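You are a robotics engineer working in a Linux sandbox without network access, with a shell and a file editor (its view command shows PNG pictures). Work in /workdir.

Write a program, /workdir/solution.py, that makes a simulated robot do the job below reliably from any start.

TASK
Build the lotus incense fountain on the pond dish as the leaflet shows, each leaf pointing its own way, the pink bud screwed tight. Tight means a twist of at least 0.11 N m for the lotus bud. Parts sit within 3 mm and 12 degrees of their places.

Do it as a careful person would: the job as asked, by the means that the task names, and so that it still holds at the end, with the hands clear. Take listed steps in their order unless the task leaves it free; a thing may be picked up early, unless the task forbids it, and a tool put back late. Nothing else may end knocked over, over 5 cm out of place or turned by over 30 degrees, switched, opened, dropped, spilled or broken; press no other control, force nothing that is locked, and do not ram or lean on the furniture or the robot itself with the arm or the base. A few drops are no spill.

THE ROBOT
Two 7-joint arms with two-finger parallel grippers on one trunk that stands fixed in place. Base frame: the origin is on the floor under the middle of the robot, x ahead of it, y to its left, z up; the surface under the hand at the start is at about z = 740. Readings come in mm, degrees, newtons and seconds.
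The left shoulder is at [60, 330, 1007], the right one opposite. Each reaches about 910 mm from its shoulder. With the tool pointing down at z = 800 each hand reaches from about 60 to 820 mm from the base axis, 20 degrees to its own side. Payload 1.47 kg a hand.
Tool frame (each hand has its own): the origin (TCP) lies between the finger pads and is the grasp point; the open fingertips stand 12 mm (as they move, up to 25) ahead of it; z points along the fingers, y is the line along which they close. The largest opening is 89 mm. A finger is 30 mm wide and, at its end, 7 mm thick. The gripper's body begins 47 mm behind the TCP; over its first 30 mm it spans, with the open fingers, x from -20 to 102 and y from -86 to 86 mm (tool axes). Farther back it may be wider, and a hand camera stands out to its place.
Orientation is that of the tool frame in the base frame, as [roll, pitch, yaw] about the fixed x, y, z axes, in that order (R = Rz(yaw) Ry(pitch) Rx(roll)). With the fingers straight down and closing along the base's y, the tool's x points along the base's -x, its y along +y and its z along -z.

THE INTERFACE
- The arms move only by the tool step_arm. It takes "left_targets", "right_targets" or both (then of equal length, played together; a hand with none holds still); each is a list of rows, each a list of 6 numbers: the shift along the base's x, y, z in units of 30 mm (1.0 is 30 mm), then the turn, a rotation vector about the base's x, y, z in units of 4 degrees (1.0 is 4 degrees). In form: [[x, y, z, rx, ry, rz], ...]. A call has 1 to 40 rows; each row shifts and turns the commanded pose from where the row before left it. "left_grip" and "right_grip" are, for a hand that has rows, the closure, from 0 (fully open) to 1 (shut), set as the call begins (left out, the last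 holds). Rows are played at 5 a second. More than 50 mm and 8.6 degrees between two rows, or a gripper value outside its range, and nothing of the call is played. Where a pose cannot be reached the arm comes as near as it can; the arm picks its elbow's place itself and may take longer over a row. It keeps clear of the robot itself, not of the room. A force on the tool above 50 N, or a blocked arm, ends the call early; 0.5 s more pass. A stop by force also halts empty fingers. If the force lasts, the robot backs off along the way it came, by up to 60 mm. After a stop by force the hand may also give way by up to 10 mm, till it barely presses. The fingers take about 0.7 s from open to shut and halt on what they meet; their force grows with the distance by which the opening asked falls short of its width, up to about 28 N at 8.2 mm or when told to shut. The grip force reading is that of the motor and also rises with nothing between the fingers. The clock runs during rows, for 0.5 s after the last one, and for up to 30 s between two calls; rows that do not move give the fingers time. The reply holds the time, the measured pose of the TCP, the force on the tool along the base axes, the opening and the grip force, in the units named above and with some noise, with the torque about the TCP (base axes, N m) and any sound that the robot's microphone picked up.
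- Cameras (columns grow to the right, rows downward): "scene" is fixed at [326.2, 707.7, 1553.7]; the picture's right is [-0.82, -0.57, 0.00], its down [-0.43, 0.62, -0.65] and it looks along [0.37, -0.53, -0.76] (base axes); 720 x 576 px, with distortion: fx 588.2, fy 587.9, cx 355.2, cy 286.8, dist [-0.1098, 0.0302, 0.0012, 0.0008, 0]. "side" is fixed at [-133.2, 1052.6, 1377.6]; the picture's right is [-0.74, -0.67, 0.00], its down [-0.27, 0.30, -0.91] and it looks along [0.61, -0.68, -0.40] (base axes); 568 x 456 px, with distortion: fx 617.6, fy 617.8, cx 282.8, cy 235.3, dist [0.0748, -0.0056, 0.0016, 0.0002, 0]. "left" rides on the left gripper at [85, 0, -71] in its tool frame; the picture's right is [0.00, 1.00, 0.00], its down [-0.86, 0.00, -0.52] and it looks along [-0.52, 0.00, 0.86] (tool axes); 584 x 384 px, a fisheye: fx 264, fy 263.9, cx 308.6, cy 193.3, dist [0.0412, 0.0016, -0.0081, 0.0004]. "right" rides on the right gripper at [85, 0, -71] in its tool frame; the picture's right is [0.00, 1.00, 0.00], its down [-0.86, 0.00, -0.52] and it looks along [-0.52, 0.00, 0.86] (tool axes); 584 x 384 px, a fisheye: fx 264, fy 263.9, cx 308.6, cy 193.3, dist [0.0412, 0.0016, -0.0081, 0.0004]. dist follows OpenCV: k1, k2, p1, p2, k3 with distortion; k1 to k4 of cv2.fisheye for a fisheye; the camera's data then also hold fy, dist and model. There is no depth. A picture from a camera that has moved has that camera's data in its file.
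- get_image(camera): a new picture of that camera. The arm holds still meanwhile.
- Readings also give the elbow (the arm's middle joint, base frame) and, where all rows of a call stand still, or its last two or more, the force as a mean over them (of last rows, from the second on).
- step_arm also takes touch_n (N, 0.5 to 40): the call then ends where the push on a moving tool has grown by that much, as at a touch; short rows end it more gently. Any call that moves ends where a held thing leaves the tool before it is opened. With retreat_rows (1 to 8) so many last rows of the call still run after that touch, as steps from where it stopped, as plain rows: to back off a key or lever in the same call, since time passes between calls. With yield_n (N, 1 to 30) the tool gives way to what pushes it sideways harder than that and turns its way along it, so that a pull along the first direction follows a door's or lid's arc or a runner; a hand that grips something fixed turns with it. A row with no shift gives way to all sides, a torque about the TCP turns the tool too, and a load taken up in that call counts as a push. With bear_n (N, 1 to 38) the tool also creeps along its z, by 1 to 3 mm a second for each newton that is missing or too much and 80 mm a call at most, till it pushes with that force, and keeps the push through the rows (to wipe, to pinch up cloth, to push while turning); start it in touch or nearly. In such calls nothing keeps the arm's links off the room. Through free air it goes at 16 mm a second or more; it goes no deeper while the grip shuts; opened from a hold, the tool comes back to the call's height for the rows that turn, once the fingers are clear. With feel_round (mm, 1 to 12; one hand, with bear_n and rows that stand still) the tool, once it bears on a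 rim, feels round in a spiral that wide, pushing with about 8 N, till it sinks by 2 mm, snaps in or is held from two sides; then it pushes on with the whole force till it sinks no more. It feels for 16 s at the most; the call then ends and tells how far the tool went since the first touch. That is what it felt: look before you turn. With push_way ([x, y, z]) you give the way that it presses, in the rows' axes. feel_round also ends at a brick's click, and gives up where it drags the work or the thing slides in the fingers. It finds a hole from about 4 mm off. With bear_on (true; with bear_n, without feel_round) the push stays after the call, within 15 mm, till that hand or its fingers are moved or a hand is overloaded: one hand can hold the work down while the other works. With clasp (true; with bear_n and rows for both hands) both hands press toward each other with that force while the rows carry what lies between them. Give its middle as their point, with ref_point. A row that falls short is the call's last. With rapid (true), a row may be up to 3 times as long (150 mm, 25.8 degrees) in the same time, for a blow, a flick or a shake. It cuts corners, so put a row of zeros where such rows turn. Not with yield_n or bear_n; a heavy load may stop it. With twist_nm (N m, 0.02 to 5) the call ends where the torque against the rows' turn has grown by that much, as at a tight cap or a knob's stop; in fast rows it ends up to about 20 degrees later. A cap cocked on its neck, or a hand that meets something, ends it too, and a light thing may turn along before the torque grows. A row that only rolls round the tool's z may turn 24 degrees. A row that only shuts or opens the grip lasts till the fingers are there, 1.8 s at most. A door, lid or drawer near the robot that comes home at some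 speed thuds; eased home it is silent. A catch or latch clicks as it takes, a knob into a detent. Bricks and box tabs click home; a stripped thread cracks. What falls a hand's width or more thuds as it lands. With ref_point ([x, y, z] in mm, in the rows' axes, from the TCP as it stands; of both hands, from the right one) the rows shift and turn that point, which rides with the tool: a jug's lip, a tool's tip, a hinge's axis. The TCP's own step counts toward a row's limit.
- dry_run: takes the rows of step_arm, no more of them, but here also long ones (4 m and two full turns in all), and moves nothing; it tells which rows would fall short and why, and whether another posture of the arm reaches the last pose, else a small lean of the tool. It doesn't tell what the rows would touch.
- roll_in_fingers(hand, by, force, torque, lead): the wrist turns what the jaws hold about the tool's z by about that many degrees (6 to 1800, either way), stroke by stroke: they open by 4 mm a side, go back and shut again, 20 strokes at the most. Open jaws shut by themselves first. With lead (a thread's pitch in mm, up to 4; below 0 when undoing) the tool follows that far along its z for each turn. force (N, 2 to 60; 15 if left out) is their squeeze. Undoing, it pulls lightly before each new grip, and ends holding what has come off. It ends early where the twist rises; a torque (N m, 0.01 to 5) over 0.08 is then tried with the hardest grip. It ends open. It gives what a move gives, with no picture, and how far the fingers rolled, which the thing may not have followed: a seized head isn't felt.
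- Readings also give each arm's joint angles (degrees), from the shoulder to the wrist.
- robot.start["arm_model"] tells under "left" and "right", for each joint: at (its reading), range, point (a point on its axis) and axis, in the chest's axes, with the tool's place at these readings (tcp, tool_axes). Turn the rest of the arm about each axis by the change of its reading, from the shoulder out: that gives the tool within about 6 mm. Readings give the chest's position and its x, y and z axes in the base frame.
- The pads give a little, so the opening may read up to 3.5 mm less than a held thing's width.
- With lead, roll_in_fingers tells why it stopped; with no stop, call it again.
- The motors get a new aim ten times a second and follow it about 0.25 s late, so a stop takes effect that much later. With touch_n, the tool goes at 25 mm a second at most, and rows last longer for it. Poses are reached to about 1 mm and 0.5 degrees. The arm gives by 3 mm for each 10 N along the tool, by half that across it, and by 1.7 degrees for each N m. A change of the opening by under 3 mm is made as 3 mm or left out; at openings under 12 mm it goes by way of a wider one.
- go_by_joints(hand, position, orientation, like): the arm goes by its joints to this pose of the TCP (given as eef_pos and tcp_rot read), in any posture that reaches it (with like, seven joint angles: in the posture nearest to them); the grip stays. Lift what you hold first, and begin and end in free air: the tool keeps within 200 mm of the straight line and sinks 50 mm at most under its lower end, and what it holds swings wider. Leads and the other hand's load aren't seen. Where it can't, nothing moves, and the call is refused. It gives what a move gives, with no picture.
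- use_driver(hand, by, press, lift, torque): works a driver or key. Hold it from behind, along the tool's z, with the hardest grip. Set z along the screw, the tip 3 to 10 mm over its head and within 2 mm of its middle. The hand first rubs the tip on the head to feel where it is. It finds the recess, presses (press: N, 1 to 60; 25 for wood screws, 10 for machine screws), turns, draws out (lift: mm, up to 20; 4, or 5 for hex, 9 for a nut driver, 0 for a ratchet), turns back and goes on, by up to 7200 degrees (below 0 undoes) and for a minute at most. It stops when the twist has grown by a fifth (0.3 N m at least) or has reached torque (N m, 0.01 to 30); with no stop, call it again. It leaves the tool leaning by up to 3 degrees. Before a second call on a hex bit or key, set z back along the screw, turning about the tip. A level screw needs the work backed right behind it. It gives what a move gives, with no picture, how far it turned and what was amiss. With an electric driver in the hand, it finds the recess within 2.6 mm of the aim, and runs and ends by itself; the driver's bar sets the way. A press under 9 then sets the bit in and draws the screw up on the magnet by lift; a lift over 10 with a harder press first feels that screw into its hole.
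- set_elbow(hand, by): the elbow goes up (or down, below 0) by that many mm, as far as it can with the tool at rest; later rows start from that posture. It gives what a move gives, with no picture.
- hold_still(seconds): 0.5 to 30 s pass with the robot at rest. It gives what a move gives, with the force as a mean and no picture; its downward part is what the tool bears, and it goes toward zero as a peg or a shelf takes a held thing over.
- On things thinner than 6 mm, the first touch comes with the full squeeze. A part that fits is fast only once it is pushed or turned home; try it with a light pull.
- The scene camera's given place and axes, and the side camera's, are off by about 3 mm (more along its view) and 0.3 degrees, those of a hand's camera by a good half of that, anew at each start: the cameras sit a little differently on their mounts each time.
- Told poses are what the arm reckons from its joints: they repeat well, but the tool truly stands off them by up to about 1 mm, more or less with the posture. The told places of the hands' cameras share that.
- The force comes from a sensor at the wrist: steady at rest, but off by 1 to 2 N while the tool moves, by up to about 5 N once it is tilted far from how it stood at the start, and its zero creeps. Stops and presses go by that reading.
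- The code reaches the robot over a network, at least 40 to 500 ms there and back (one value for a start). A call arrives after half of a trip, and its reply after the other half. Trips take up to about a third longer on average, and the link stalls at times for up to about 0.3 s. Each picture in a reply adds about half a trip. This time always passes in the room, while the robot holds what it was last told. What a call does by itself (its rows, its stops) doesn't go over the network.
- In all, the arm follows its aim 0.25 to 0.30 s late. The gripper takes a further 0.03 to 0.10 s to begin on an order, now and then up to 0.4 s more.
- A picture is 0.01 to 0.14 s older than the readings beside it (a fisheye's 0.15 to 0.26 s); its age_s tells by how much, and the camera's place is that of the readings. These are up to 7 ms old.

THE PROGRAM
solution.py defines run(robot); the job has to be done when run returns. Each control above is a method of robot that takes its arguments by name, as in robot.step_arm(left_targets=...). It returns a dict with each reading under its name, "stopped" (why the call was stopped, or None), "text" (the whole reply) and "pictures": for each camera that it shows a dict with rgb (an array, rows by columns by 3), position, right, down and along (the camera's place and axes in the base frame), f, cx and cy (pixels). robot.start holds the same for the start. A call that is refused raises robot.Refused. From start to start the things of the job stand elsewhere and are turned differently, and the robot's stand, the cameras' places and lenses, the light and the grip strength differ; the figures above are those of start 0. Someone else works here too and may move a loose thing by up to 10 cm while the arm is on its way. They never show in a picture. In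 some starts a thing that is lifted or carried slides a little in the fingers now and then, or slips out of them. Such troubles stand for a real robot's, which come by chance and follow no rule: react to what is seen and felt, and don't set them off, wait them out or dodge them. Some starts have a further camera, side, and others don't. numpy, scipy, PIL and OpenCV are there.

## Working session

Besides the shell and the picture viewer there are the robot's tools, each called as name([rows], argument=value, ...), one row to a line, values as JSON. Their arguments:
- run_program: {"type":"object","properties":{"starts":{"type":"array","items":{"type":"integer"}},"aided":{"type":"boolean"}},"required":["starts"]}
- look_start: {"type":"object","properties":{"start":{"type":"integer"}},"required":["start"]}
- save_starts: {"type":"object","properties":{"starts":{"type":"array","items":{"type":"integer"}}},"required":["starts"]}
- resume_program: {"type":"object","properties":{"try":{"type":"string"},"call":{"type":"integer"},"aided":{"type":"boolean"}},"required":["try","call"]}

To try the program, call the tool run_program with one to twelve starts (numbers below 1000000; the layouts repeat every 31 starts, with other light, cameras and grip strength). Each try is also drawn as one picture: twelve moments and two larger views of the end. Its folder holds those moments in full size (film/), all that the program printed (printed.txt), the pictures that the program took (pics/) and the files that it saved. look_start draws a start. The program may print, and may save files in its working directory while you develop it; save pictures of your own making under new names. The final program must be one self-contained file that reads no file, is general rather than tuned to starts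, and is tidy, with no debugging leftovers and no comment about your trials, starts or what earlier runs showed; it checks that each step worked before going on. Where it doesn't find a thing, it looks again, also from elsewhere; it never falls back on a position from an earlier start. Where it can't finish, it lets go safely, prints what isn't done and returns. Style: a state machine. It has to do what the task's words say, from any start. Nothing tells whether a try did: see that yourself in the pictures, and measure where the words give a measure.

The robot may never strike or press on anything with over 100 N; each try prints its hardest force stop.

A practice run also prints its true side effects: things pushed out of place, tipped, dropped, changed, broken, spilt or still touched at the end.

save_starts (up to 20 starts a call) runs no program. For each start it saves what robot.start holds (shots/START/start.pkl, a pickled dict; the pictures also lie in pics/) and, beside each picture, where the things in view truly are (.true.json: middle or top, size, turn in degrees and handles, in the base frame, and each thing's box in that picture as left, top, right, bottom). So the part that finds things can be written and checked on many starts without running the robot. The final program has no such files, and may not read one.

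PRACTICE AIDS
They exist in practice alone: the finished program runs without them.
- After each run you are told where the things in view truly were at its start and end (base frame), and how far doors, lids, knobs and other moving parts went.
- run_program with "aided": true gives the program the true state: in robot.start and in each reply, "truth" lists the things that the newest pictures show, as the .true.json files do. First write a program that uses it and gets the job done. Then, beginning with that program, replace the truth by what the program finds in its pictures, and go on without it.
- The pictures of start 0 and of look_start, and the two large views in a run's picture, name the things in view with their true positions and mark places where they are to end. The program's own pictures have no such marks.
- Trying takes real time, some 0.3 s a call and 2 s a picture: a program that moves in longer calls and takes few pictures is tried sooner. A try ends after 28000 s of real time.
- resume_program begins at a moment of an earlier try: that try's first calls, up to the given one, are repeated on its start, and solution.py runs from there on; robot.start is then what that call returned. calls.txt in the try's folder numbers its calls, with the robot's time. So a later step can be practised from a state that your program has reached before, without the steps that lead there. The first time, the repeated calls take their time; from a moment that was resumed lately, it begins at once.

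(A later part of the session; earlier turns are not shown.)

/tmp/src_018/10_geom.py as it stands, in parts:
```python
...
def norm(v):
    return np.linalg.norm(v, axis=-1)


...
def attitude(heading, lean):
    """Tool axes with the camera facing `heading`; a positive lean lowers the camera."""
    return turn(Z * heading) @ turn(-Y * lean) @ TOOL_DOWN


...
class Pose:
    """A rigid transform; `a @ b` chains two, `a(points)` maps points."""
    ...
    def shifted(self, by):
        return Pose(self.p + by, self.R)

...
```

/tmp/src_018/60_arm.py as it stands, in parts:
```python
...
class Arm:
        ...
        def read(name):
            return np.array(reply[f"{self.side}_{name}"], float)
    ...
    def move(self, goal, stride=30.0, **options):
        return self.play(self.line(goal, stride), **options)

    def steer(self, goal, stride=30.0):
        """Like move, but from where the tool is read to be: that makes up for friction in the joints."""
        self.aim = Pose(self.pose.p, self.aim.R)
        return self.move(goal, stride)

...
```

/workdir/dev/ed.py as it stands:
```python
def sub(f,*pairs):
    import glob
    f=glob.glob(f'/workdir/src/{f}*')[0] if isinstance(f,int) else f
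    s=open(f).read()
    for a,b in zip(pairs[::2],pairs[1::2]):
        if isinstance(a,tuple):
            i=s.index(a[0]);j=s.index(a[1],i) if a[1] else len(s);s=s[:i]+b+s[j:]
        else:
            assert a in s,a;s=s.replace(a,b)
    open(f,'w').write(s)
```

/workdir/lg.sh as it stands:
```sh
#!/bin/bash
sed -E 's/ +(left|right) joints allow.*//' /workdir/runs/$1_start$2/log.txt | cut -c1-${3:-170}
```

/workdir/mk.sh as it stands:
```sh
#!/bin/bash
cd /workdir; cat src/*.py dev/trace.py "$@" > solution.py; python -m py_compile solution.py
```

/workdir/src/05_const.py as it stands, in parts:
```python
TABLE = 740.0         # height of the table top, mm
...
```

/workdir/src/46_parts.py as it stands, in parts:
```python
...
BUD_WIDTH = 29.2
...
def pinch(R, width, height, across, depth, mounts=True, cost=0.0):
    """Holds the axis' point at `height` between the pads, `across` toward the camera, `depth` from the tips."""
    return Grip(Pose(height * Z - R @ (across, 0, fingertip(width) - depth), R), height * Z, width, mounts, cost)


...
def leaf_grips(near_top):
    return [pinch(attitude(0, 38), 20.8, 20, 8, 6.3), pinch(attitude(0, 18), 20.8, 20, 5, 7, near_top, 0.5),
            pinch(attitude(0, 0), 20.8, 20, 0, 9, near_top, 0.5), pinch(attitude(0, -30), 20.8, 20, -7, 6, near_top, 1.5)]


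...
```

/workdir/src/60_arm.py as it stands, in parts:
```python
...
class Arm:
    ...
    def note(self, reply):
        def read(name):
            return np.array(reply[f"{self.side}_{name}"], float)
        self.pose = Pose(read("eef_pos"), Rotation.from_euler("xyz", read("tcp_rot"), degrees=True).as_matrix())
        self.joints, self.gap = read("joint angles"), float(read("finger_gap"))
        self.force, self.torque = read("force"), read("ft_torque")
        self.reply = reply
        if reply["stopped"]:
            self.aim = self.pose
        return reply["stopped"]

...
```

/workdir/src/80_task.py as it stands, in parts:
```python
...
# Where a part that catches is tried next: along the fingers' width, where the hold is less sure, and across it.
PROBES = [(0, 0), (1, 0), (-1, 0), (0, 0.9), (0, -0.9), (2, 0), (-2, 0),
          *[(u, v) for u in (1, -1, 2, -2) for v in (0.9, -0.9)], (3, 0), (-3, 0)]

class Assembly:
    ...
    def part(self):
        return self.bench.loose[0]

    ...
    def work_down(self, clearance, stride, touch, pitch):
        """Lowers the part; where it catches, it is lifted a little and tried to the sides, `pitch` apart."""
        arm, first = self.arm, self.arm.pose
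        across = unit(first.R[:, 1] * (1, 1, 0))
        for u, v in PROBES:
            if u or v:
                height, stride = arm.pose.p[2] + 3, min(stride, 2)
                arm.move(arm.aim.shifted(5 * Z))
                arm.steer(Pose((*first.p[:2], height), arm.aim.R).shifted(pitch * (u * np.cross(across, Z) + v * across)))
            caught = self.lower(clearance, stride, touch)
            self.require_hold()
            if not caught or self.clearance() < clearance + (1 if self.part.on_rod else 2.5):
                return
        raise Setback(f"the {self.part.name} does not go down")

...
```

```bash
cd /workdir && ./lg.sh 023 27 175 | awk '/^== INSPECT bud/{p=1} /^== SCREW/{p=0} p' | grep -v -E "step . targets=[12] p" | head -90; ./lg.sh 023 27 175 | grep measure_dish
```

```text
== INSPECT bud (after call 353, cpu 84)
   #354 t825 go_b l p [706.4, 456.7, 845.2] F [0.1, 0.2, 0.8] T [-0.06, 0.05, -0.01] gap 88.8 q [ -10   33    2   96  -23   35 -126] 
   #355 truth left [696.0, 444.0, 754.0] 77.0 89 [740.0, 769.0]
  recognise [118] bud sup 0.84 [699.68 461.45 753.66] yaw -101.2 tilt 90.0
  plan 0.70 left lean 50 29.2 None
== GRASP bud (after call 355, cpu 86)
   #356 t829 step l targets=2 grip=0.47 p [706.4, 456.7, 845.4] F [0.16, 0.26, 0.59] T [-0.07, 0.03, -0.02] gap 47.2 
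   #357 t835 go_b l p [695.8, 440.2, 840.0] F [0.0, -0.3, 0.4] T [-0.01, 0.02, -0.01] gap 47.2 q [  2  38  -2  90 -49  54 111] 
   #358 truth left [696.0, 444.0, 754.0] 77.0 89 [740.0, 769.0]
  fit follow_part [119] x [-1.2   0.12  0.17 -1.29] sup 1.00 [698.99 461.58 753.53] yaw -102.5 tilt 90.0
  fit follow_part [118, 119] x [-0.83 -0.07  1.44 -0.72] sup 0.86 [699.19 461.42 754.79] yaw -102.0 tilt 90.0
   #359 t840 step l targets=14 touch_n=6 p [694.6, 440.3, 771.2] F [0.2, 0.0, 0.5] T [-0.04, 0.04, 0.01] gap 47.2 
   #360 truth left [696.0, 444.0, 754.0] 77.0 89 [740.0, 769.0]
  fit follow_part [120] x [-0.18  0.07 -0.44 -0.72] sup 0.97 [699.22 461.45 754.36] yaw -102.7 tilt 90.0
  fit follow_part [118, 119, 120] x [-0.12  0.09  0.08 -0.62] sup 0.89 [699.26 461.48 754.87] yaw -102.6 tilt 90.0
   #361 t843 step l targets=2 grip=0.81 p [694.5, 440.3, 771.3] F [0.04, -0.12, 0.56] T [-0.04, 0.0, 0.0] gap 28.8 
   #362 t845 step l targets=6 p [693.7, 440.5, 841.4] F [0.0, 0.0, -0.2] T [-0.02, 0.02, -0.01] gap 28.8 
== CARRY bud (after call 362, cpu 86)
   #363 t848 go_b l p [709.8, 86.1, 1059.5] F [0.3, 0.1, -0.7] T [-0.01, 0.02, -0.02] gap 28.8 q [ 5 39  0 59 50 79 86] 
   #364 t850 go_b l p [709.0, 85.6, 964.2] F [0.4, -0.2, -0.8] T [0.01, 0.02, -0.04] gap 28.8 q [ 5 41  1 70 52 71 76] 
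   #365 truth left [709.0, 68.0, 964.0] 90.0 9 [943.0, 985.0]
  fit fit_from [121] x [-0.08 -0.81 -3.06  0.02] sup 0.97 [708.52  68.6  943.42] yaw -90.3 tilt 3.0
  fit fit_from [121] x [ 0.01 -0.    0.    0.  ] sup 0.57 [708.62  69.22 942.6 ] yaw -90.4 tilt 0.1
  SLIDE [-0.    0.    0.81] [-0.01  0.   -0.01]
== MOUNT bud (after call 365, cpu 87)
   #366 t853 step l targets=3 touch_n=6 p [708.9, 85.8, 950.0] F [0.3, -0.1, -0.8] T [0.0, 0.01, -0.02] gap 28.8 
   #367 t855 step l targets=4 p [709.1, 86.0, 939.6] F [0.4, -0.1, -0.4] T [0.05, 0.02, -0.04] gap 28.8 
   #368 t857 step l targets=9 touch_n=2.5 p [709.4, 86.0, 936.8] F [0.6, -0.2, 0.5] T [0.01, 0.02, -0.04] gap 28.8 q [ 5 42  1 72 53 69 74] STOP in row 6 (left hand): touch
  lower to 10.0 stopped at 16.1
   #371 t862 step l targets=9 touch_n=2.5 p [709.3, 84.4, 937.1] F [0.4, 0.0, 0.2] T [-0.02, 0.01, -0.03] gap 28.8 q [ 5 43  2 72 53 68 74] STOP in row 7 (left hand): touch
  lower to 10.0 stopped at 16.4
   #374 t866 step l targets=10 touch_n=2.5 p [709.6, 87.4, 936.6] F [0.6, -0.2, 0.3] T [0.0, 0.02, -0.04] gap 28.8 q [ 5 42  2 72 53 69 74] STOP in row 8 (left hand): touch
  lower to 10.0 stopped at 15.9
   #377 t871 step l targets=9 touch_n=2.5 p [710.2, 85.5, 937.0] F [0.8, -0.2, 0.2] T [-0.02, 0.04, -0.08] gap 28.8 q [ 5 43  2 71 53 69 74] STOP in row 7 (left hand): touch
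  lower to 10.0 stopped at 16.3
   #380 t876 step l targets=9 touch_n=2.5 p [707.8, 85.7, 936.9] F [0.6, -0.2, 0.3] T [0.01, 0.03, -0.05] gap 28.8 q [ 5 42  2 72 53 68 74] STOP in row 7 (left hand): touch
  lower to 10.0 stopped at 16.2
   #383 t880 step l targets=10 touch_n=2.5 p [709.2, 83.5, 937.1] F [0.8, -0.1, 0.1] T [-0.03, 0.05, -0.06] gap 28.8 q [ 5 43  2 72 53 68 74] STOP in row 6 (left hand): touch
  lower to 10.0 stopped at 16.4
   #386 t885 step l targets=10 touch_n=2.5 p [709.4, 88.7, 936.5] F [0.8, -0.2, 0.3] T [-0.01, 0.04, -0.07] gap 28.8 q [ 5 42  2 72 53 69 74] STOP in row 8 (left hand): touch
  lower to 10.0 stopped at 15.8
   #389 t889 step l targets=9 touch_n=2.5 p [710.5, 84.7, 937.0] F [0.6, 0.0, 0.1] T [-0.04, 0.04, -0.04] gap 28.8 q [ 5 43  2 71 52 68 74] STOP in row 6 (left hand): touch
  lower to 10.0 stopped at 16.3
   #392 t894 step l targets=10 touch_n=2.5 p [707.9, 84.2, 937.0] F [0.6, -0.1, 0.3] T [0.0, 0.03, -0.06] gap 28.8 q [ 5 42  2 72 52 68 74] STOP in row 7 (left hand): touch
  lower to 10.0 stopped at 16.3
   #395 t898 step l targets=9 touch_n=2.5 p [710.4, 87.5, 936.4] F [0.4, -0.2, 0.3] T [-0.03, 0.01, -0.02] gap 28.8 q [ 5 43  2 71 52 69 74] STOP in row 7 (left hand): touch
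  lower to 10.0 stopped at 15.7
   #398 t902 step l targets=9 touch_n=2.5 p [707.9, 87.6, 936.4] F [0.7, -0.2, 0.1] T [-0.02, 0.03, -0.06] gap 28.8 q [ 5 42  2 72 52 68 74] STOP in row 6 (left hand): touch
  lower to 10.0 stopped at 15.7
   #401 t907 step l targets=9 touch_n=2.5 p [710.5, 82.6, 937.2] F [0.7, -0.1, 0.3] T [-0.02, 0.04, -0.06] gap 28.8 q [ 5 43  2 71 52 68 75] STOP in row 6 (left hand): touch
  lower to 10.0 stopped at 16.5
   #404 t911 step l targets=10 touch_n=2.5 p [708.3, 83.1, 937.2] F [0.4, -0.1, 0.3] T [-0.01, 0.01, -0.03] gap 28.8 q [ 5 42  2 72 52 68 74] STOP in row 7 (left hand): touch
  lower to 10.0 stopped at 16.5
   #407 t916 step l targets=10 touch_n=2.5 p [710.0, 89.6, 934.8] F [-0.1, 0.4, -0.9] T [0.02, 0.03, -0.06] gap 28.8 q [ 4 43  2 72 52 69 74] STOP in row 8 (left hand): touch
  lower to 10.0 stopped at 14.1
   #410 t920 step l targets=8 touch_n=2.5 p [707.9, 89.3, 936.2] F [0.7, -0.2, 0.3] T [0.01, 0.03, -0.05] gap 28.8 q [ 4 42  2 72 52 68 74] STOP in row 5 (left hand): touch
  lower to 10.0 stopped at 15.5
   #413 t924 step l targets=9 touch_n=2.5 p [708.8, 81.9, 937.4] F [0.5, 0.0, 0.1] T [-0.04, 0.05, -0.07] gap 28.8 q [ 5 42  2 72 52 68 74] STOP in row 5 (left hand): touch
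  lower to 10.0 stopped at 16.7
   #416 t929 step l targets=10 touch_n=2.5 p [709.5, 89.3, 930.1] F [0.8, -0.2, -0.5] T [-0.02, 0.04, -0.07] gap 28.8 
   #417 t931 step l targets=11 touch_n=3 p [709.3, 89.1, 929.2] F [0.9, -1.0, 0.7] T [-0.04, 0.03, -0.07] gap 28.8 q [ 4 43  2 72 52 68 73] STOP in row 5 (left hand): touch
  lower to -1.0 stopped at 8.5
   #418 t933 step l targets=2 grip=0.54 p [709.3, 89.8, 929.3] F [0.73, -0.18, -0.29] T [-0.01, 0.04, -0.06] gap 41.2 
   #419 t934 step l targets=3 p [709.1, 89.8, 963.6] F [1.0, 0.0, -0.3] T [-0.01, 0.1, -0.12] gap 41.2 
   #420 t936 step l targets=2 grip=0.0 p [709.1, 89.7, 964.1] F [0.7, 0.05, -0.39] T [-0.02, 0.06, -0.09] gap 88.4 
== REGRIP bud (after call 420, cpu 87)
   #421 t938 step l targets=2 grip=0.54 p [709.2, 89.8, 964.1] F [0.73, 0.05, -0.36] T [-0.01, 0.08, -0.09] gap 40.7 
   #422 t940 go_b l p [709.4, 90.7, 1060.2] F [1.2, -0.3, -0.6] T [-0.02, 0.1, -0.13] gap 40.7 q [ 3 39  2 60 49 79 86] 
   #423 t942 go_b l p [676.0, 77.7, 1034.2] F [0.4, -0.2, 0.4] T [0.07, 0.04, -0.02] gap 40.7 q [15 36 -1 58 23 80 64] 
   #424 t943 go_b l p [672.3, 84.1, 1060.2] F [0.8, 0.3, 0.5] T [-0.06, 0.14, 0.0] gap 40.7 q [25 35 -1 55 -5 83 44] 
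   #425 t944 go_b l p [707.9, 68.8, 973.4] F [0.4, -0.2, 0.4] T [0.01, 0.07, 0.02] gap 40.7 q [25 44 -1 53 -6 74 44] 
   #426 t948 step l targets=13 touch_n=5 p [708.7, 69.5, 920.0] F [0.4, 0.2, 0.9] T [-0.04, 0.08, 0.0] gap 40.7 
  fit measure_dish [8, 9, 10, 11] x [-16.09   3.28   0.04  -0.  ] sup 0.76 [711.41  73.28 740.04] yaw -0.0 tilt 0.0
  fit measure_dish [8, 9, 10, 11] x [-0.03  0.02  0.04 -0.  ] sup 0.76 [711.38  73.31 740.09] yaw -0.0 tilt 0.0
  fit measure_dish [8, 9, 10, 11] x [-0.02  0.02  0.04 -0.  ] sup 0.77 [711.36  73.33 740.13] yaw -0.0 tilt 0.0
  fit measure_dish [12, 13] x [-2.24 -3.47 -1.91 -0.  ] sup 0.91 [709.12  69.86 738.21] yaw -0.0 tilt 0.0
  fit measure_dish [14, 15, 16] x [-0.15 -0.5  -0.36  0.  ] sup 0.90 [708.93  69.36 737.84] yaw -0.2 tilt 0.0
  fit measure_dish [17, 18, 19] x [0.88 0.14 1.72 0.  ] sup 0.94 [709.96  70.   739.92] yaw -0.2 tilt 0.0
```

```bash
cd /workdir && ./lg.sh 023 26 175 | awk '/^== INSPECT bud/{p=1} /^== SCREW/{p=0} p' | grep -v -E "step . targets=[12] p" | tail -42; ./lg.sh 023 26 175 | grep measure_dish
```

```text
  fit follow_part [110] x [-1.01 -1.24  0.61 -1.4 ] sup 1.00 [780.53 290.89 754.42] yaw -106.7 tilt 90.0
  fit follow_part [109, 110] x [-0.94 -0.96  2.3  -0.88] sup 0.90 [780.46 291.22 756.11] yaw -106.1 tilt 90.0
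   #337 t758 step l targets=14 touch_n=6 p [773.8, 270.3, 773.6] F [0.5, -0.2, 0.5] T [-0.03, 0.07, 0.05] gap 47.2 
   #338 truth left [775.0, 273.0, 754.0] 74.0 89 [740.0, 769.0]
  fit follow_part [111] x [ 0.18 -0.43  0.4  -0.92] sup 0.98 [780.89 290.71 756.51] yaw -107.1 tilt 90.0
  fit follow_part [109, 110, 111] x [ 0.01 -0.26  0.32 -0.53] sup 0.92 [780.61 290.91 756.43] yaw -106.7 tilt 90.0
   #339 t761 step l targets=2 grip=0.81 p [773.9, 270.1, 773.6] F [0.4, -0.03, 0.65] T [-0.08, 0.06, 0.03] gap 28.8 
   #340 t763 step l targets=6 p [773.8, 270.4, 843.4] F [0.8, -0.2, 0.0] T [-0.04, 0.11, 0.08] gap 28.8 
== CARRY bud (after call 340, cpu 88)
   #341 t766 go_b l p [739.5, 44.9, 1060.9] F [0.7, 0.1, -0.2] T [0.01, 0.08, -0.08] gap 28.8 q [ 9 41  1 58 49 68 96] 
   #342 t767 go_b l p [757.5, 37.7, 965.9] F [0.5, 0.5, -0.5] T [-0.04, 0.05, -0.06] gap 28.8 q [10 48  2 59 51 61 89] 
   #343 truth left [760.0, 19.0, 962.0] 100.0 1 [943.0, 981.0]
  fit fit_from [112] x [-0.17  0.29  1.46 -0.18] sup 0.97 [760.38  21.06 944.34] yaw -80.6 tilt 1.6
  fit fit_from [112] x [-0.07  0.    0.   -0.  ] sup 0.99 [760.53  20.78 944.63] yaw -80.4 tilt 0.2
== MOUNT bud (after call 343, cpu 88)
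   #344 t770 step l targets=3 touch_n=6 p [757.1, 37.8, 953.5] F [0.5, 0.0, -0.4] T [0.01, 0.05, -0.06] gap 28.8 
   #345 t772 step l targets=4 p [757.5, 37.0, 943.8] F [0.5, 0.4, -0.3] T [-0.03, 0.05, -0.06] gap 28.8 
   #346 t774 step l targets=10 touch_n=2.5 p [757.7, 37.2, 940.1] F [0.8, 0.2, 1.0] T [0.0, 0.07, -0.09] gap 28.8 q [11 49  0 61 54 60 86] STOP in row 8 (left hand): touch
  lower to 10.0 stopped at 15.6
   #349 t778 step l targets=9 touch_n=2.5 p [757.9, 35.5, 940.3] F [0.5, 0.5, 1.4] T [0.0, 0.08, -0.08] gap 28.8 q [11 50  0 61 54 60 86] STOP in row 7 (left hand): touch
  lower to 10.0 stopped at 15.8
   #352 t782 step l targets=10 touch_n=2.5 p [757.5, 38.3, 939.5] F [-0.4, 0.7, 0.2] T [0.01, 0.06, -0.07] gap 28.8 q [11 49  0 61 54 60 86] STOP in row 7 (left hand): touch
  lower to 10.0 stopped at 15.0
   #355 t786 step l targets=8 touch_n=2.5 p [758.1, 37.2, 940.2] F [1.0, 0.4, 0.9] T [-0.02, 0.1, -0.11] gap 28.8 q [11 50  1 61 54 60 86] STOP in row 6 (left hand): touch
  lower to 10.0 stopped at 15.7
   #358 t790 step l targets=9 touch_n=2.5 p [757.2, 36.8, 940.0] F [0.8, 0.3, 0.6] T [-0.04, 0.08, -0.09] gap 28.8 q [11 49  1 61 54 60 86] STOP in row 7 (left hand): touch
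  lower to 10.0 stopped at 15.5
   #361 t794 step l targets=9 touch_n=2.5 p [757.8, 33.8, 940.0] F [1.1, -0.1, 0.6] T [-0.02, 0.08, -0.09] gap 28.8 q [11 50  1 61 54 60 86] STOP in row 7 (left hand): touch
  lower to 10.0 stopped at 15.5
   #364 t798 step l targets=9 touch_n=2.5 p [756.9, 39.4, 934.1] F [0.9, 0.1, -0.1] T [-0.05, 0.08, -0.1] gap 28.8 
   #365 t800 step l targets=11 touch_n=3 p [757.1, 38.9, 931.5] F [2.8, -1.4, 0.2] T [0.0, 0.14, -0.07] gap 28.8 q [10 50  1 62 54 59 85] STOP in row 4 (left hand): touch
  lower to -1.0 stopped at 7.0
   #366 t801 step l targets=2 grip=0.54 p [756.9, 39.9, 931.6] F [1.28, -0.1, 0.12] T [-0.01, 0.1, -0.11] gap 41.2 
   #367 t803 step l targets=3 p [757.1, 39.9, 963.9] F [1.0, 0.4, 0.0] T [-0.04, 0.1, -0.12] gap 41.2 
   #368 t804 step l targets=2 grip=0.0 p [757.2, 39.6, 964.3] F [0.83, 0.49, 0.26] T [-0.02, 0.1, -0.11] gap 88.8 
== REGRIP bud (after call 368, cpu 88)
   #369 t806 step l targets=2 grip=0.54 p [757.2, 39.7, 964.3] F [0.86, 0.43, 0.27] T [-0.02, 0.1, -0.11] gap 40.7 
   #370 t808 go_b l p [739.1, 46.5, 1057.1] F [0.5, 0.5, 0.1] T [-0.03, 0.06, -0.07] gap 40.7 q [10 41  0 58 50 68 95] 
   #371 t811 go_b l p [714.5, 38.2, 1020.6] F [0.8, 0.4, 0.3] T [-0.05, 0.12, -0.05] gap 40.7 q [20 40  0 56 14 68 74] 
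   #372 t812 go_b l p [723.7, 36.5, 1060.2] F [0.5, -0.1, 0.3] T [-0.01, 0.09, 0.01] gap 40.7 q [ 30  39  -1  53 -21  69  53] 
   #373 t814 go_b l p [760.5, 21.3, 976.2] F [0.3, -0.1, 0.1] T [0.0, 0.06, 0.0] gap 40.7 q [ 30  52  -2  45 -21  64  55] 
   #374 t817 step l targets=13 touch_n=5 p [760.6, 21.3, 924.0] F [0.8, -0.1, 0.8] T [-0.02, 0.16, 0.03] gap 40.7 
  fit measure_dish [8, 9, 10, 11] x [-5.07 -9.59 -0.06  0.  ] sup 0.68 [764.93  22.91 739.94] yaw 0.0 tilt 0.0
  fit measure_dish [8, 9, 10, 11] x [ 0.03 -0.06 -0.06  0.  ] sup 0.67 [764.96  22.85 739.88] yaw 0.0 tilt 0.0
  fit measure_dish [8, 9, 10, 11] x [ 0.03 -0.06 -0.06  0.  ] sup 0.68 [764.99  22.79 739.82] yaw 0.0 tilt 0.0
  fit measure_dish [12, 13] x [-4.2  -2.86  0.41  0.  ] sup 0.97 [760.79  19.92 740.23] yaw 0.0 tilt 0.0
  fit measure_dish [14, 15, 16] x [-0.43  0.77  0.12  0.  ] sup 0.99 [760.17  20.63 740.55] yaw -0.6 tilt 0.0
  fit measure_dish [17, 18, 19] x [-0.8   0.46  0.43  0.  ] sup 0.96 [759.8   20.32 740.86] yaw -0.6 tilt 0.0
```

```bash
cd /workdir && cp -r src /tmp/src_023 && cat src/*.py > /tmp/all.py && awk 'length>120{print FILENAME": "FNR": "length": "$0}' src/*.py; python -m pyflakes /tmp/all.py 2>&1 | head; python - <<'E'
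import re,ast
s=open('/tmp/all.py').read();t=ast.parse(s)
names=set()
for n in ast.walk(t):
    if isinstance(n,(ast.FunctionDef,ast.ClassDef)): names.add(n.name)
    if isinstance(n,ast.Name) and isinstance(n.ctx,ast.Store): names.add(n.id)
    if isinstance(n,ast.Attribute) and isinstance(n.ctx,ast.Store): names.add(n.attr)
    if isinstance(n,ast.arg): names.add(n.arg)
print([n for n in sorted(names) if len(re.findall(r'\b'+n+r'\b',s))<2])
E
```

```text
src/40_kin.py: 92: 121:             step = np.degrees(J @ np.linalg.solve(J.transpose(0, 2, 1) @ J + 1e-3 * np.eye(6), error[..., None]))[..., 0]
src/46_parts.py: 27: 122:             pinch(attitude(0, 0), 20.8, 20, 0, 9, near_top, 0.5), pinch(attitude(0, -30), 20.8, 20, -7, 6, near_top, 1.5)]
src/46_parts.py: 32: 123:     return ([pinch(attitude(0, lean), 32.8, 19, across, depth, True, abs(lean - 10) / 60) for lean, across, depth in leans]
src/46_parts.py: 40: 121:     return ([pinch(attitude(0, lean), BUD_WIDTH, 11.5, across, depth, True, cost) for lean, across, depth, cost in leans]
src/70_bench.py: 179: 121:         level = [i for i, tool in enumerate(tools) if abs(tool.R[2, 1]) < 0.12 and tool(shape)[:, 2].min() > TABLE + 1.8]
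src/70_bench.py: 248: 121:         carried += [part.place for part in self.loose if part.place is not None and norm(part.place - self.dish.p) < 330]
src/80_task.py: 291: 122:                 arm.steer(Pose((*first.p[:2], height), arm.aim.R).shifted(pitch * (u * np.cross(across, Z) + v * across)))
python3.13: No module named pyflakes
['__matmul__', 'finish', 'grasp', 'inspect', 'measure_dish', 'recover', 'regrip', 'screw', 'search', 'set_aside', 'survey', 'tighten', 'verify']
```

```bash
cd /workdir && python - <<'E'
import sys;sys.path.insert(0,'dev')
from ed import sub
sub(40,"""            step = np.degrees(J @ np.linalg.solve(J.transpose(0, 2, 1) @ J + 1e-3 * np.eye(6), error[..., None]))[..., 0]
""","""            damped = J.transpose(0, 2, 1) @ J + 1e-3 * np.eye(6)
            step = np.degrees(J @ np.linalg.solve(damped, error[..., None]))[..., 0]
""")
sub(46,"""    return [pinch(attitude(0, 38), 20.8, 20, 8, 6.3), pinch(attitude(0, 18), 20.8, 20, 5, 7, near_top, 0.5),
            pinch(attitude(0, 0), 20.8, 20, 0, 9, near_top, 0.5), pinch(attitude(0, -30), 20.8, 20, -7, 6, near_top, 1.5)]
""","""    steep = ((18, 5, 7, 0.5), (0, 0, 9, 0.5), (-30, -7, 6, 1.5))
    return [pinch(attitude(0, 38), 20.8, 20, 8, 6.3),
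            *[pinch(attitude(0, lean), 20.8, 20, across, depth, near_top, cost) for lean, across, depth, cost in steep]]
""",
"""    return ([pinch(attitude(0, lean), 32.8, 19, across, depth, True, abs(lean - 10) / 60) for lean, across, depth in leans]
""","""    return ([pinch(attitude(0, lean), 32.8, 19, across, depth, True, abs(lean - 10) / 60)
             for lean, across, depth in leans]
""",
"""    return ([pinch(attitude(0, lean), BUD_WIDTH, 11.5, across, depth, True, cost) for lean, across, depth, cost in leans]
""","""    return ([pinch(attitude(0, lean), BUD_WIDTH, 11.5, across, depth, True, cost)
             for lean, across, depth, cost in leans]
""")
sub(70,"""        level = [i for i, tool in enumerate(tools) if abs(tool.R[2, 1]) < 0.12 and tool(shape)[:, 2].min() > TABLE + 1.8]
""","""        level = [i for i, tool in enumerate(tools)
                 if abs(tool.R[2, 1]) < 0.12 and tool(shape)[:, 2].min() > TABLE + 1.8]
""","""        carried += [part.place for part in self.loose if part.place is not None and norm(part.place - self.dish.p) < 330]
""","""        carried += [part.place for part in self.loose
                    if part.place is not None and norm(part.place - self.dish.p) < 330]
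""")
sub(60,"        self.reply = reply\n","")
sub(80,"""                height, stride = arm.pose.p[2] + 3, min(stride, 2)
                arm.move(arm.aim.shifted(5 * Z))
                arm.steer(Pose((*first.p[:2], height), arm.aim.R).shifted(pitch * (u * np.cross(across, Z) + v * across)))
""","""                above, stride = Pose((*first.p[:2], arm.pose.p[2] + 3), arm.aim.R), min(stride, 2)
                arm.move(arm.aim.shifted(5 * Z))
                arm.steer(above.shifted(pitch * (u * np.cross(across, Z) + v * across)))
""",
"""PROBES = [(0, 0), (1, 0), (-1, 0), (0, 0.9), (0, -0.9), (2, 0), (-2, 0),
          *[(u, v) for u in (1, -1, 2, -2) for v in (0.9, -0.9)], (3, 0), (-3, 0)]""",
"""PROBES = [(0, 0), (1, 0), (-1, 0), (0, 0.9), (0, -0.9), (2, 0), (-2, 0), (3, 0), (-3, 0),
          *[(u, v) for u in (1, -1, 2, -2) for v in (0.9, -0.9)], (4, 0), (-4, 0)]""")
E
grep -n "\.reply" src/*.py dev/trace.py; ./mk.sh && echo ok
```

```text
ok
```

run_program(starts=[31,32,34,35,36,39,42,51,52,53,55,56], aided=false)

```text
start 31: the simulator could not run this start; take another

start 32: the program ran to its end; ended at 1154 s after 462 calls; force stops 0; side effects: none; picture: runs/024_start32/film.png
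truly, at the start (base frame, mm): pond frog middle [446.0, -192.0, 762.0], turned -81.0 degrees; red bead middle [699.0, -350.0, 748.0], turned -130.0 degrees; green lotus leaf middle [505.0, 148.0, 753.0], turned -96.0 degrees; black bead middle [720.0, 342.0, 748.0], turned -125.0 degrees; yellow lotus leaf middle [601.0, -239.0, 753.0], turned 64.0 degrees; blue bead middle [728.0, -201.0, 748.0], turned 40.0 degrees; white lotus leaf middle [654.0, 221.0, 753.0], turned 159.0 degrees; lotus bud middle [800.0, 269.0, 754.0], turned 94.0 degrees; pond dish middle [610.0, -30.0, 828.0], turned -90.0 degrees
truly, at the end (base frame, mm): pond frog middle [564.0, -59.0, 778.0], turned -91.0 degrees; green lotus leaf middle [611.0, 3.0, 800.0], turned 88.0 degrees; black bead middle [610.0, -29.0, 822.0], turned -180.0 degrees; yellow lotus leaf middle [637.0, -30.0, 844.0], turned -2.0 degrees; blue bead middle [610.0, -29.0, 866.0], turned 39.0 degrees; white lotus leaf middle [609.0, -51.0, 888.0], turned -91.0 degrees; lotus bud middle [610.0, -29.0, 921.0], turned -21.0 degrees; mould collar middle [660.0, 490.0, 754.0], turned -90.0 degrees; blue hoop middle [545.0, 595.0, 746.0], turned -90.0 degrees
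The frog is in its place.
The red bead is in its place.
The green leaf is in its place.
The black bead is in its place.
The yellow leaf is in its place.
The blue bead is in its place.
The white leaf is in its place.
The bud bears a twist of 0.17 N m.
The bud is in its place.

start 34: the program ran to its end; ended at 873 s after 346 calls; force stops 0; side effects: none; picture: runs/024_start34/film.png
truly, at the start (base frame, mm): pond frog middle [588.0, -309.0, 762.0], turned -35.0 degrees; red bead middle [404.0, -216.0, 748.0], turned -67.0 degrees; green lotus leaf middle [430.0, 14.0, 753.0], turned 62.0 degrees; black bead middle [637.0, 30.0, 748.0], turned -90.0 degrees; yellow lotus leaf middle [695.0, -424.0, 753.0], turned -136.0 degrees; blue bead middle [530.0, -4.0, 748.0], turned 23.0 degrees; white lotus leaf middle [589.0, 283.0, 753.0], turned 81.0 degrees; lotus bud middle [550.0, 66.0, 754.0], turned -141.0 degrees; pond dish middle [610.0, -130.0, 828.0], turned -90.0 degrees; leaflet middle [835.0, -110.0, 873.0], turned -89.0 degrees
truly, at the end (base frame, mm): pond frog middle [564.0, -159.0, 778.0], turned -91.0 degrees; green lotus leaf middle [610.0, -98.0, 800.0], turned 90.0 degrees; black bead middle [611.0, -130.0, 823.0], turned -67.0 degrees; yellow lotus leaf middle [637.0, -130.0, 844.0], turned 0.0 degrees; blue bead middle [610.0, -129.0, 867.0], turned 48.0 degrees; white lotus leaf middle [610.0, -152.0, 888.0], turned -90.0 degrees; lotus bud middle [592.0, -158.0, 895.0], turned 172.0 degrees; blue hoop middle [545.0, 495.0, 746.0], turned -90.0 degrees; mould collar middle [660.0, 390.0, 754.0], turned -90.0 degrees; pond dish middle [610.0, -130.0, 828.0], turned -90.0 degrees
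The frog is in its place.
The red bead is in its place.
The green leaf is in its place.
The black bead is in its place.
The yellow leaf is in its place.
The blue bead is in its place.
The white leaf is in its place.
CARRY: the bud has slid too far in the fingers
SET_ASIDE: the hand cannot get there with this grip
SET_ASIDE: the hand cannot get there with this grip
SET_ASIDE: the hand cannot get there with this grip
SET_ASIDE: the hand cannot get there with this grip
SET_ASIDE: the hand cannot get there with this grip
SET_ASIDE: the hand cannot get there with this grip
SET_ASIDE: the hand cannot get there with this grip
SET_ASIDE: the hand cannot get there with this grip
SET_ASIDE: the hand cannot get there with this grip
Not done: the bud is not screwed tight.

start 35: the program ran to its end; ended at 1068 s after 449 calls; force stops 0; side effects: none; picture: runs/024_start35/film.png
truly, at the start (base frame, mm): pond frog middle [636.0, -175.0, 762.0], turned -67.0 degrees; red bead middle [490.0, -124.0, 748.0], turned 162.0 degrees; green lotus leaf middle [605.0, 348.0, 753.0], turned 85.0 degrees; black bead middle [664.0, 205.0, 748.0], turned 106.0 degrees; yellow lotus leaf middle [379.0, -25.0, 753.0], turned 117.0 degrees; blue bead middle [477.0, 5.0, 748.0], turned 59.0 degrees; white lotus leaf middle [561.0, 210.0, 753.0], turned -140.0 degrees; lotus bud middle [389.0, 339.0, 754.0], turned 43.0 degrees; pond dish middle [610.0, 20.0, 828.0], turned -90.0 degrees; mould collar middle [660.0, 540.0, 754.0], turned -90.0 degrees
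truly, at the end (base frame, mm): pond frog middle [564.0, -9.0, 778.0], turned -91.0 degrees; red bead middle [610.0, 20.0, 778.0], turned 176.0 degrees; green lotus leaf middle [610.0, 53.0, 800.0], turned 89.0 degrees; black bead middle [610.0, 21.0, 822.0], turned 95.0 degrees; yellow lotus leaf middle [637.0, 19.0, 844.0], turned -1.0 degrees; blue bead middle [610.0, 20.0, 866.0], turned 104.0 degrees; white lotus leaf middle [609.0, -2.0, 888.0], turned -91.0 degrees; lotus bud middle [610.0, 20.0, 921.0], turned 32.0 degrees
The frog is in its place.
The red bead is in its place.
GRASP: the green leaf has slipped out of the fingers
The green leaf is in its place.
The black bead is in its place.
The yellow leaf is in its place.
The blue bead is in its place.
The white leaf is in its place.
The bud bears a twist of 0.16 N m.
The bud is in its place.

start 36: the program ran to its end; ended at 1036 s after 432 calls; force stops 0; side effects: none; picture: runs/024_start36/film.png
truly, at the start (base frame, mm): pond frog middle [715.0, -62.0, 762.0], turned -30.0 degrees; red bead middle [648.0, -267.0, 748.0], turned -107.0 degrees; green lotus leaf middle [493.0, 65.0, 753.0], turned -90.0 degrees; black bead middle [668.0, 200.0, 748.0], turned -25.0 degrees; yellow lotus leaf middle [683.0, -170.0, 753.0], turned 135.0 degrees; blue bead middle [810.0, -302.0, 748.0], turned 91.0 degrees; white lotus leaf middle [719.0, 384.0, 753.0], turned 109.0 degrees; lotus bud middle [504.0, 411.0, 754.0], turned 103.0 degrees; pond dish middle [710.0, 70.0, 828.0], turned -90.0 degrees
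truly, at the end (base frame, mm): pond frog middle [664.0, 41.0, 778.0], turned -90.0 degrees; red bead middle [711.0, 71.0, 778.0], turned -137.0 degrees; green lotus leaf middle [711.0, 103.0, 801.0], turned 88.0 degrees; black bead middle [710.0, 71.0, 822.0], turned -30.0 degrees; yellow lotus leaf middle [737.0, 70.0, 844.0], turned -1.0 degrees; blue bead middle [709.0, 71.0, 866.0], turned 123.0 degrees; white lotus leaf middle [709.0, 49.0, 888.0], turned -91.0 degrees; lotus bud middle [710.0, 70.0, 921.0], turned 57.0 degrees
The frog is in its place.
The red bead is in its place.
The green leaf is in its place.
The black bead is in its place.
The yellow leaf is in its place.
The blue bead is in its place.
The white leaf is in its place.
The bud bears a twist of 0.32 N m.
The bud is in its place.

start 39: the program ran to its end; ended at 999 s after 447 calls; force stops 0; side effects: none; picture: runs/024_start39/film.png
truly, at the start (base frame, mm): pond frog middle [414.0, -177.0, 762.0], turned 157.0 degrees; red bead middle [634.0, -151.0, 748.0], turned -14.0 degrees; green lotus leaf middle [620.0, 265.0, 753.0], turned 130.0 degrees; black bead middle [622.0, 421.0, 748.0], turned 87.0 degrees; yellow lotus leaf middle [451.0, -71.0, 753.0], turned 101.0 degrees; blue bead middle [854.0, -147.0, 748.0], turned 47.0 degrees; white lotus leaf middle [443.0, 217.0, 753.0], turned 82.0 degrees; lotus bud middle [535.0, 381.0, 754.0], turned 67.0 degrees; pond dish middle [610.0, 70.0, 828.0], turned -90.0 degrees
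truly, at the end (base frame, mm): pond frog middle [564.0, 41.0, 778.0], turned -91.0 degrees; red bead middle [611.0, 71.0, 778.0], turned -74.0 degrees; green lotus leaf middle [611.0, 103.0, 800.0], turned 90.0 degrees; black bead middle [610.0, 71.0, 822.0], turned 14.0 degrees; yellow lotus leaf middle [637.0, 70.0, 844.0], turned -1.0 degrees; blue bead middle [610.0, 71.0, 866.0], turned 93.0 degrees; white lotus leaf middle [609.0, 49.0, 888.0], turned -91.0 degrees; lotus bud middle [610.0, 70.0, 921.0], turned 12.0 degrees; pond dish middle [610.0, 70.0, 828.0], turned -90.0 degrees
The frog is in its place.
The red bead is in its place.
The green leaf is in its place.
The black bead is in its place.
The yellow leaf is in its place.
The blue bead is in its place.
The white leaf is in its place.
The bud bears a twist of 0.23 N m.
The bud is in its place.

start 42: the simulator could not run this start; take another

start 51: the simulator could not run this start; take another

start 52: the program ran to its end; ended at 950 s after 433 calls; force stops 0; side effects: none; picture: runs/024_start52/film.png
truly, at the start (base frame, mm): pond frog middle [510.0, -11.0, 762.0], turned 10.0 degrees; red bead middle [762.0, -337.0, 748.0], turned 114.0 degrees; green lotus leaf middle [509.0, 200.0, 753.0], turned -17.0 degrees; black bead middle [828.0, 186.0, 748.0], turned 78.0 degrees; yellow lotus leaf middle [666.0, -335.0, 753.0], turned -44.0 degrees; blue bead middle [428.0, -57.0, 748.0], turned 38.0 degrees; white lotus leaf middle [672.0, 169.0, 753.0], turned 174.0 degrees; lotus bud middle [660.0, 274.0, 754.0], turned 156.0 degrees; blue hoop middle [595.0, 595.0, 746.0], turned -90.0 degrees; pond dish middle [660.0, -30.0, 828.0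], turned -90.0 degrees
truly, at the end (base frame, mm): pond frog middle [613.0, -60.0, 778.0], turned -90.0 degrees; red bead middle [659.0, -30.0, 778.0], turned 131.0 degrees; green lotus leaf middle [660.0, 3.0, 800.0], turned 89.0 degrees; black bead middle [660.0, -30.0, 822.0], turned 37.0 degrees; yellow lotus leaf middle [686.0, -30.0, 844.0], turned -1.0 degrees; blue bead middle [658.0, -30.0, 866.0], turned 77.0 degrees; white lotus leaf middle [658.0, -52.0, 888.0], turned -91.0 degrees; lotus bud middle [659.0, -29.0, 921.0], turned 38.0 degrees
The frog is in its place.
The red bead is in its place.
The green leaf is in its place.
The black bead is in its place.
The yellow leaf is in its place.
The blue bead is in its place.
The white leaf is in its place.
The bud bears a twist of 0.18 N m.
The bud is in its place.

start 53: the program ran to its end; ended at 969 s after 447 calls; force stops 0; side effects: none; picture: runs/024_start53/film.png
truly, at the start (base frame, mm): pond frog middle [731.0, -254.0, 762.0], turned -98.0 degrees; red bead middle [513.0, -326.0, 748.0], turned -15.0 degrees; green lotus leaf middle [769.0, 273.0, 753.0], turned 56.0 degrees; black bead middle [653.0, 197.0, 748.0], turned -55.0 degrees; yellow lotus leaf middle [797.0, -373.0, 753.0], turned -45.0 degrees; blue bead middle [581.0, -263.0, 748.0], turned 3.0 degrees; white lotus leaf middle [531.0, 174.0, 753.0], turned -152.0 degrees; lotus bud middle [481.0, 13.0, 754.0], turned -20.0 degrees; pond dish middle [660.0, -80.0, 828.0], turned -90.0 degrees
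truly, at the end (base frame, mm): pond frog middle [613.0, -109.0, 778.0], turned -90.0 degrees; red bead middle [659.0, -79.0, 778.0], turned -36.0 degrees; green lotus leaf middle [661.0, -47.0, 800.0], turned 88.0 degrees; black bead middle [659.0, -79.0, 822.0], turned -147.0 degrees; yellow lotus leaf middle [687.0, -80.0, 844.0], turned -1.0 degrees; blue bead middle [659.0, -79.0, 866.0], turned 8.0 degrees; white lotus leaf middle [659.0, -101.0, 888.0], turned -91.0 degrees; lotus bud middle [660.0, -79.0, 921.0], turned 53.0 degrees; blue hoop middle [595.0, 545.0, 746.0], turned -90.0 degrees
The frog is in its place.
The red bead is in its place.
The green leaf is in its place.
The black bead is in its place.
The yellow leaf is in its place.
The blue bead is in its place.
The white leaf is in its place.
The bud bears a twist of 0.19 N m.
The bud is in its place.

start 55: the simulator could not run this start; take another

start 56: the simulator could not run this start; take another
```

```bash
cd /workdir; ls runs | grep 024; ./lg.sh 024 34 185 | awk '/^== INSPECT bud/{p=1} p' | head -70
```

```text
024_start31
024_start32
024_start34
024_start35
024_start36
024_start39
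024_start42
024_start51
024_start52
024_start53
024_start55
024_start56
== INSPECT bud (after call 317, cpu 152)
   #318 t809 go_b l p [565.4, 68.9, 845.7] F [-0.1, 0.3, -0.2] T [-0.03, -0.04, -0.02] gap 88.8 q [  31   19   -1  117  -27   31 -113] 
  recognise [108] bud sup 0.96 [535.47  53.99 754.38] yaw 39.4 tilt 90.0
  plan 0.92 left lean -50 29.2 None
== GRASP bud (after call 319, cpu 153)
   #320 t814 step l targets=2 grip=0.47 p [565.5, 69.2, 845.9] F [-0.25, 0.37, -0.14] T [-0.05, -0.04, -0.03] gap 47.2 
   #321 t818 go_b l p [552.3, 68.0, 869.9] F [-0.4, 0.7, -0.1] T [-0.07, -0.07, 0.08] gap 47.2 q [16 41 -2 78 32 87 44] 
   #322 t820 go_b l p [552.1, 67.9, 840.6] F [-0.5, 0.3, 0.1] T [0.0, -0.09, 0.05] gap 47.2 q [14 43  0 79 31 84 43] 
  fit follow_part [109] x [-0.1   0.56 -0.29 -1.16] sup 0.95 [535.18  54.82 754.06] yaw 38.2 tilt 90.0
  fit follow_part [108, 109] x [ 0.03  0.34 -0.2  -1.03] sup 0.96 [535.33  54.57 754.15] yaw 38.3 tilt 90.0
   #324 t825 step l targets=15 touch_n=6 p [552.3, 67.8, 770.8] F [-0.3, 0.4, 0.2] T [-0.04, -0.08, 0.05] gap 47.2 
  fit follow_part [110] x [-1.31 -0.99 -0.05  0.31] sup 0.79 [534.08  53.51 754.1 ] yaw 38.6 tilt 90.0
  fit follow_part [108, 109, 110] x [-0.04 -0.02 -0.01 -0.08] sup 0.90 [535.28  54.57 754.14] yaw 38.2 tilt 90.0
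   #326 t828 step l targets=2 grip=0.81 p [552.0, 67.9, 770.6] F [-0.46, 0.44, 0.05] T [-0.05, -0.1, 0.07] gap 28.9 
   #327 t831 step l targets=6 p [551.8, 68.0, 841.0] F [-0.7, 0.4, -0.5] T [-0.03, -0.1, 0.07] gap 28.9 
== CARRY bud (after call 327, cpu 154)
   #328 t835 go_b l p [599.7, -102.0, 1059.9] F [-0.5, 0.7, -0.4] T [-0.05, -0.08, 0.08] gap 28.9 q [ 21  40   4  57  47  81 -93] 
   #329 t838 go_b l p [615.8, -114.4, 964.4] F [-0.5, 0.5, -0.4] T [-0.02, -0.08, 0.06] gap 28.9 q [  24   48    0   59   51   75 -101] 
  fit fit_from [111] x [-0.01  1.67  9.16 -0.12] sup 0.95 [ 609.48 -132.33  941.02] yaw -110.7 tilt 9.2
  fit fit_from [111] x [-0.69  0.    0.    0.  ] sup 0.35 [ 610.76 -130.85  942.54] yaw -110.5 tilt 0.2
  SLIDE [ 0.    0.   -1.67] [-0.09  9.16  0.08]
  SETBACK the bud has slid too far in the fingers
== RECOVER bud (after call 330, cpu 154)
   #331 t841 step l targets=1 p [615.9, -114.5, 963.2] F [-0.63, 0.46, -0.39] T [0.01, -0.11, 0.08] gap 28.9 
== SET_ASIDE bud (after call 331, cpu 154)
  SETBACK the hand cannot get there with this grip
== RECOVER bud (after call 331, cpu 154)
   #332 t843 step l targets=4 p [615.4, -114.4, 1000.1] F [-0.6, 0.3, -0.5] T [-0.02, -0.09, 0.08] gap 28.9 
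== SET_ASIDE bud (after call 332, cpu 154)
  SETBACK the hand cannot get there with this grip
== RECOVER bud (after call 332, cpu 154)
   #333 t844 step l targets=1 p [615.4, -114.5, 1000.1] F [-0.58, 0.48, -0.46] T [-0.06, -0.06, 0.07] gap 28.9 
== SET_ASIDE bud (after call 333, cpu 154)
  SETBACK the hand cannot get there with this grip
== RECOVER bud (after call 333, cpu 155)
   #334 t846 step l targets=1 p [615.4, -114.5, 1000.1] F [-0.59, 0.46, -0.46] T [-0.04, -0.08, 0.07] gap 28.9 
== SET_ASIDE bud (after call 334, cpu 155)
  SETBACK the hand cannot get there with this grip
== RECOVER bud (after call 334, cpu 155)
   #335 t847 step l targets=1 p [615.4, -114.5, 1000.1] F [-0.58, 0.49, -0.5] T [-0.02, -0.09, 0.09] gap 28.9 
== SET_ASIDE bud (after call 335, cpu 155)
  SETBACK the hand cannot get there with this grip
== RECOVER bud (after call 335, cpu 155)
   #336 t849 step l targets=1 p [615.4, -114.5, 1000.1] F [-0.57, 0.48, -0.47] T [-0.05, -0.09, 0.09] gap 28.9 
== SET_ASIDE bud (after call 336, cpu 155)
  SETBACK the hand cannot get there with this grip
== RECOVER bud (after call 336, cpu 155)
   #337 t850 step l targets=1 p [615.4, -114.5, 1000.1] F [-0.61, 0.48, -0.49] T [-0.03, -0.1, 0.09] gap 28.9 
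== SET_ASIDE bud (after call 337, cpu 155)
  SETBACK the hand cannot get there with this grip
== RECOVER bud (after call 337, cpu 155)
   #338 t852 step l targets=1 p [615.4, -114.5, 1000.1] F [-0.6, 0.46, -0.45] T [-0.03, -0.09, 0.08] gap 28.9 
== SET_ASIDE bud (after call 338, cpu 155)
  SETBACK the hand cannot get there with this grip
== RECOVER bud (after call 338, cpu 155)
   #339 t853 step l targets=1 p [615.4, -114.5, 1000.1] F [-0.61, 0.46, -0.46] T [-0.04, -0.08, 0.09] gap 28.9 
== SET_ASIDE bud (after call 339, cpu 155)
  SETBACK the hand cannot get there with this grip
== FINISH bud (after call 339, cpu 155)
   #340 t861 step l targets=40 touch_n=3 p [615.6, -114.5, 937.9] F [-0.6, 0.5, 0.4] T [-0.03, -0.09, 0.09] gap 28.9 q [  23   49    1   61   51   73 -103] STOP in row 34 (left hand): t
   #341 t863 step l targets=2 grip=0.54 p [615.6, -114.6, 937.9] F [-0.71, 0.55, 0.2] T [-0.03, -0.09, 0.09] gap 40.8 
   #342 t865 step l targets=6 p [615.6, -114.5, 1000.1] F [-0.6, 0.7, 0.1] T [-0.05, -0.1, 0.1] gap 40.8 
   #343 t867 step l targets=2 grip=0.0 p [615.5, -114.6, 1000.0] F [-0.64, 0.62, -0.02] T [-0.05, -0.1, 0.1] gap 88.4 
   #344 t873 go_b l p [390.3, 320.1, 1049.8] F [-0.3, 0.3, -0.1] T [-0.03, -0.07, -0.02] gap 88.4 q [  0 -29   1 130   0  78 135] 
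```

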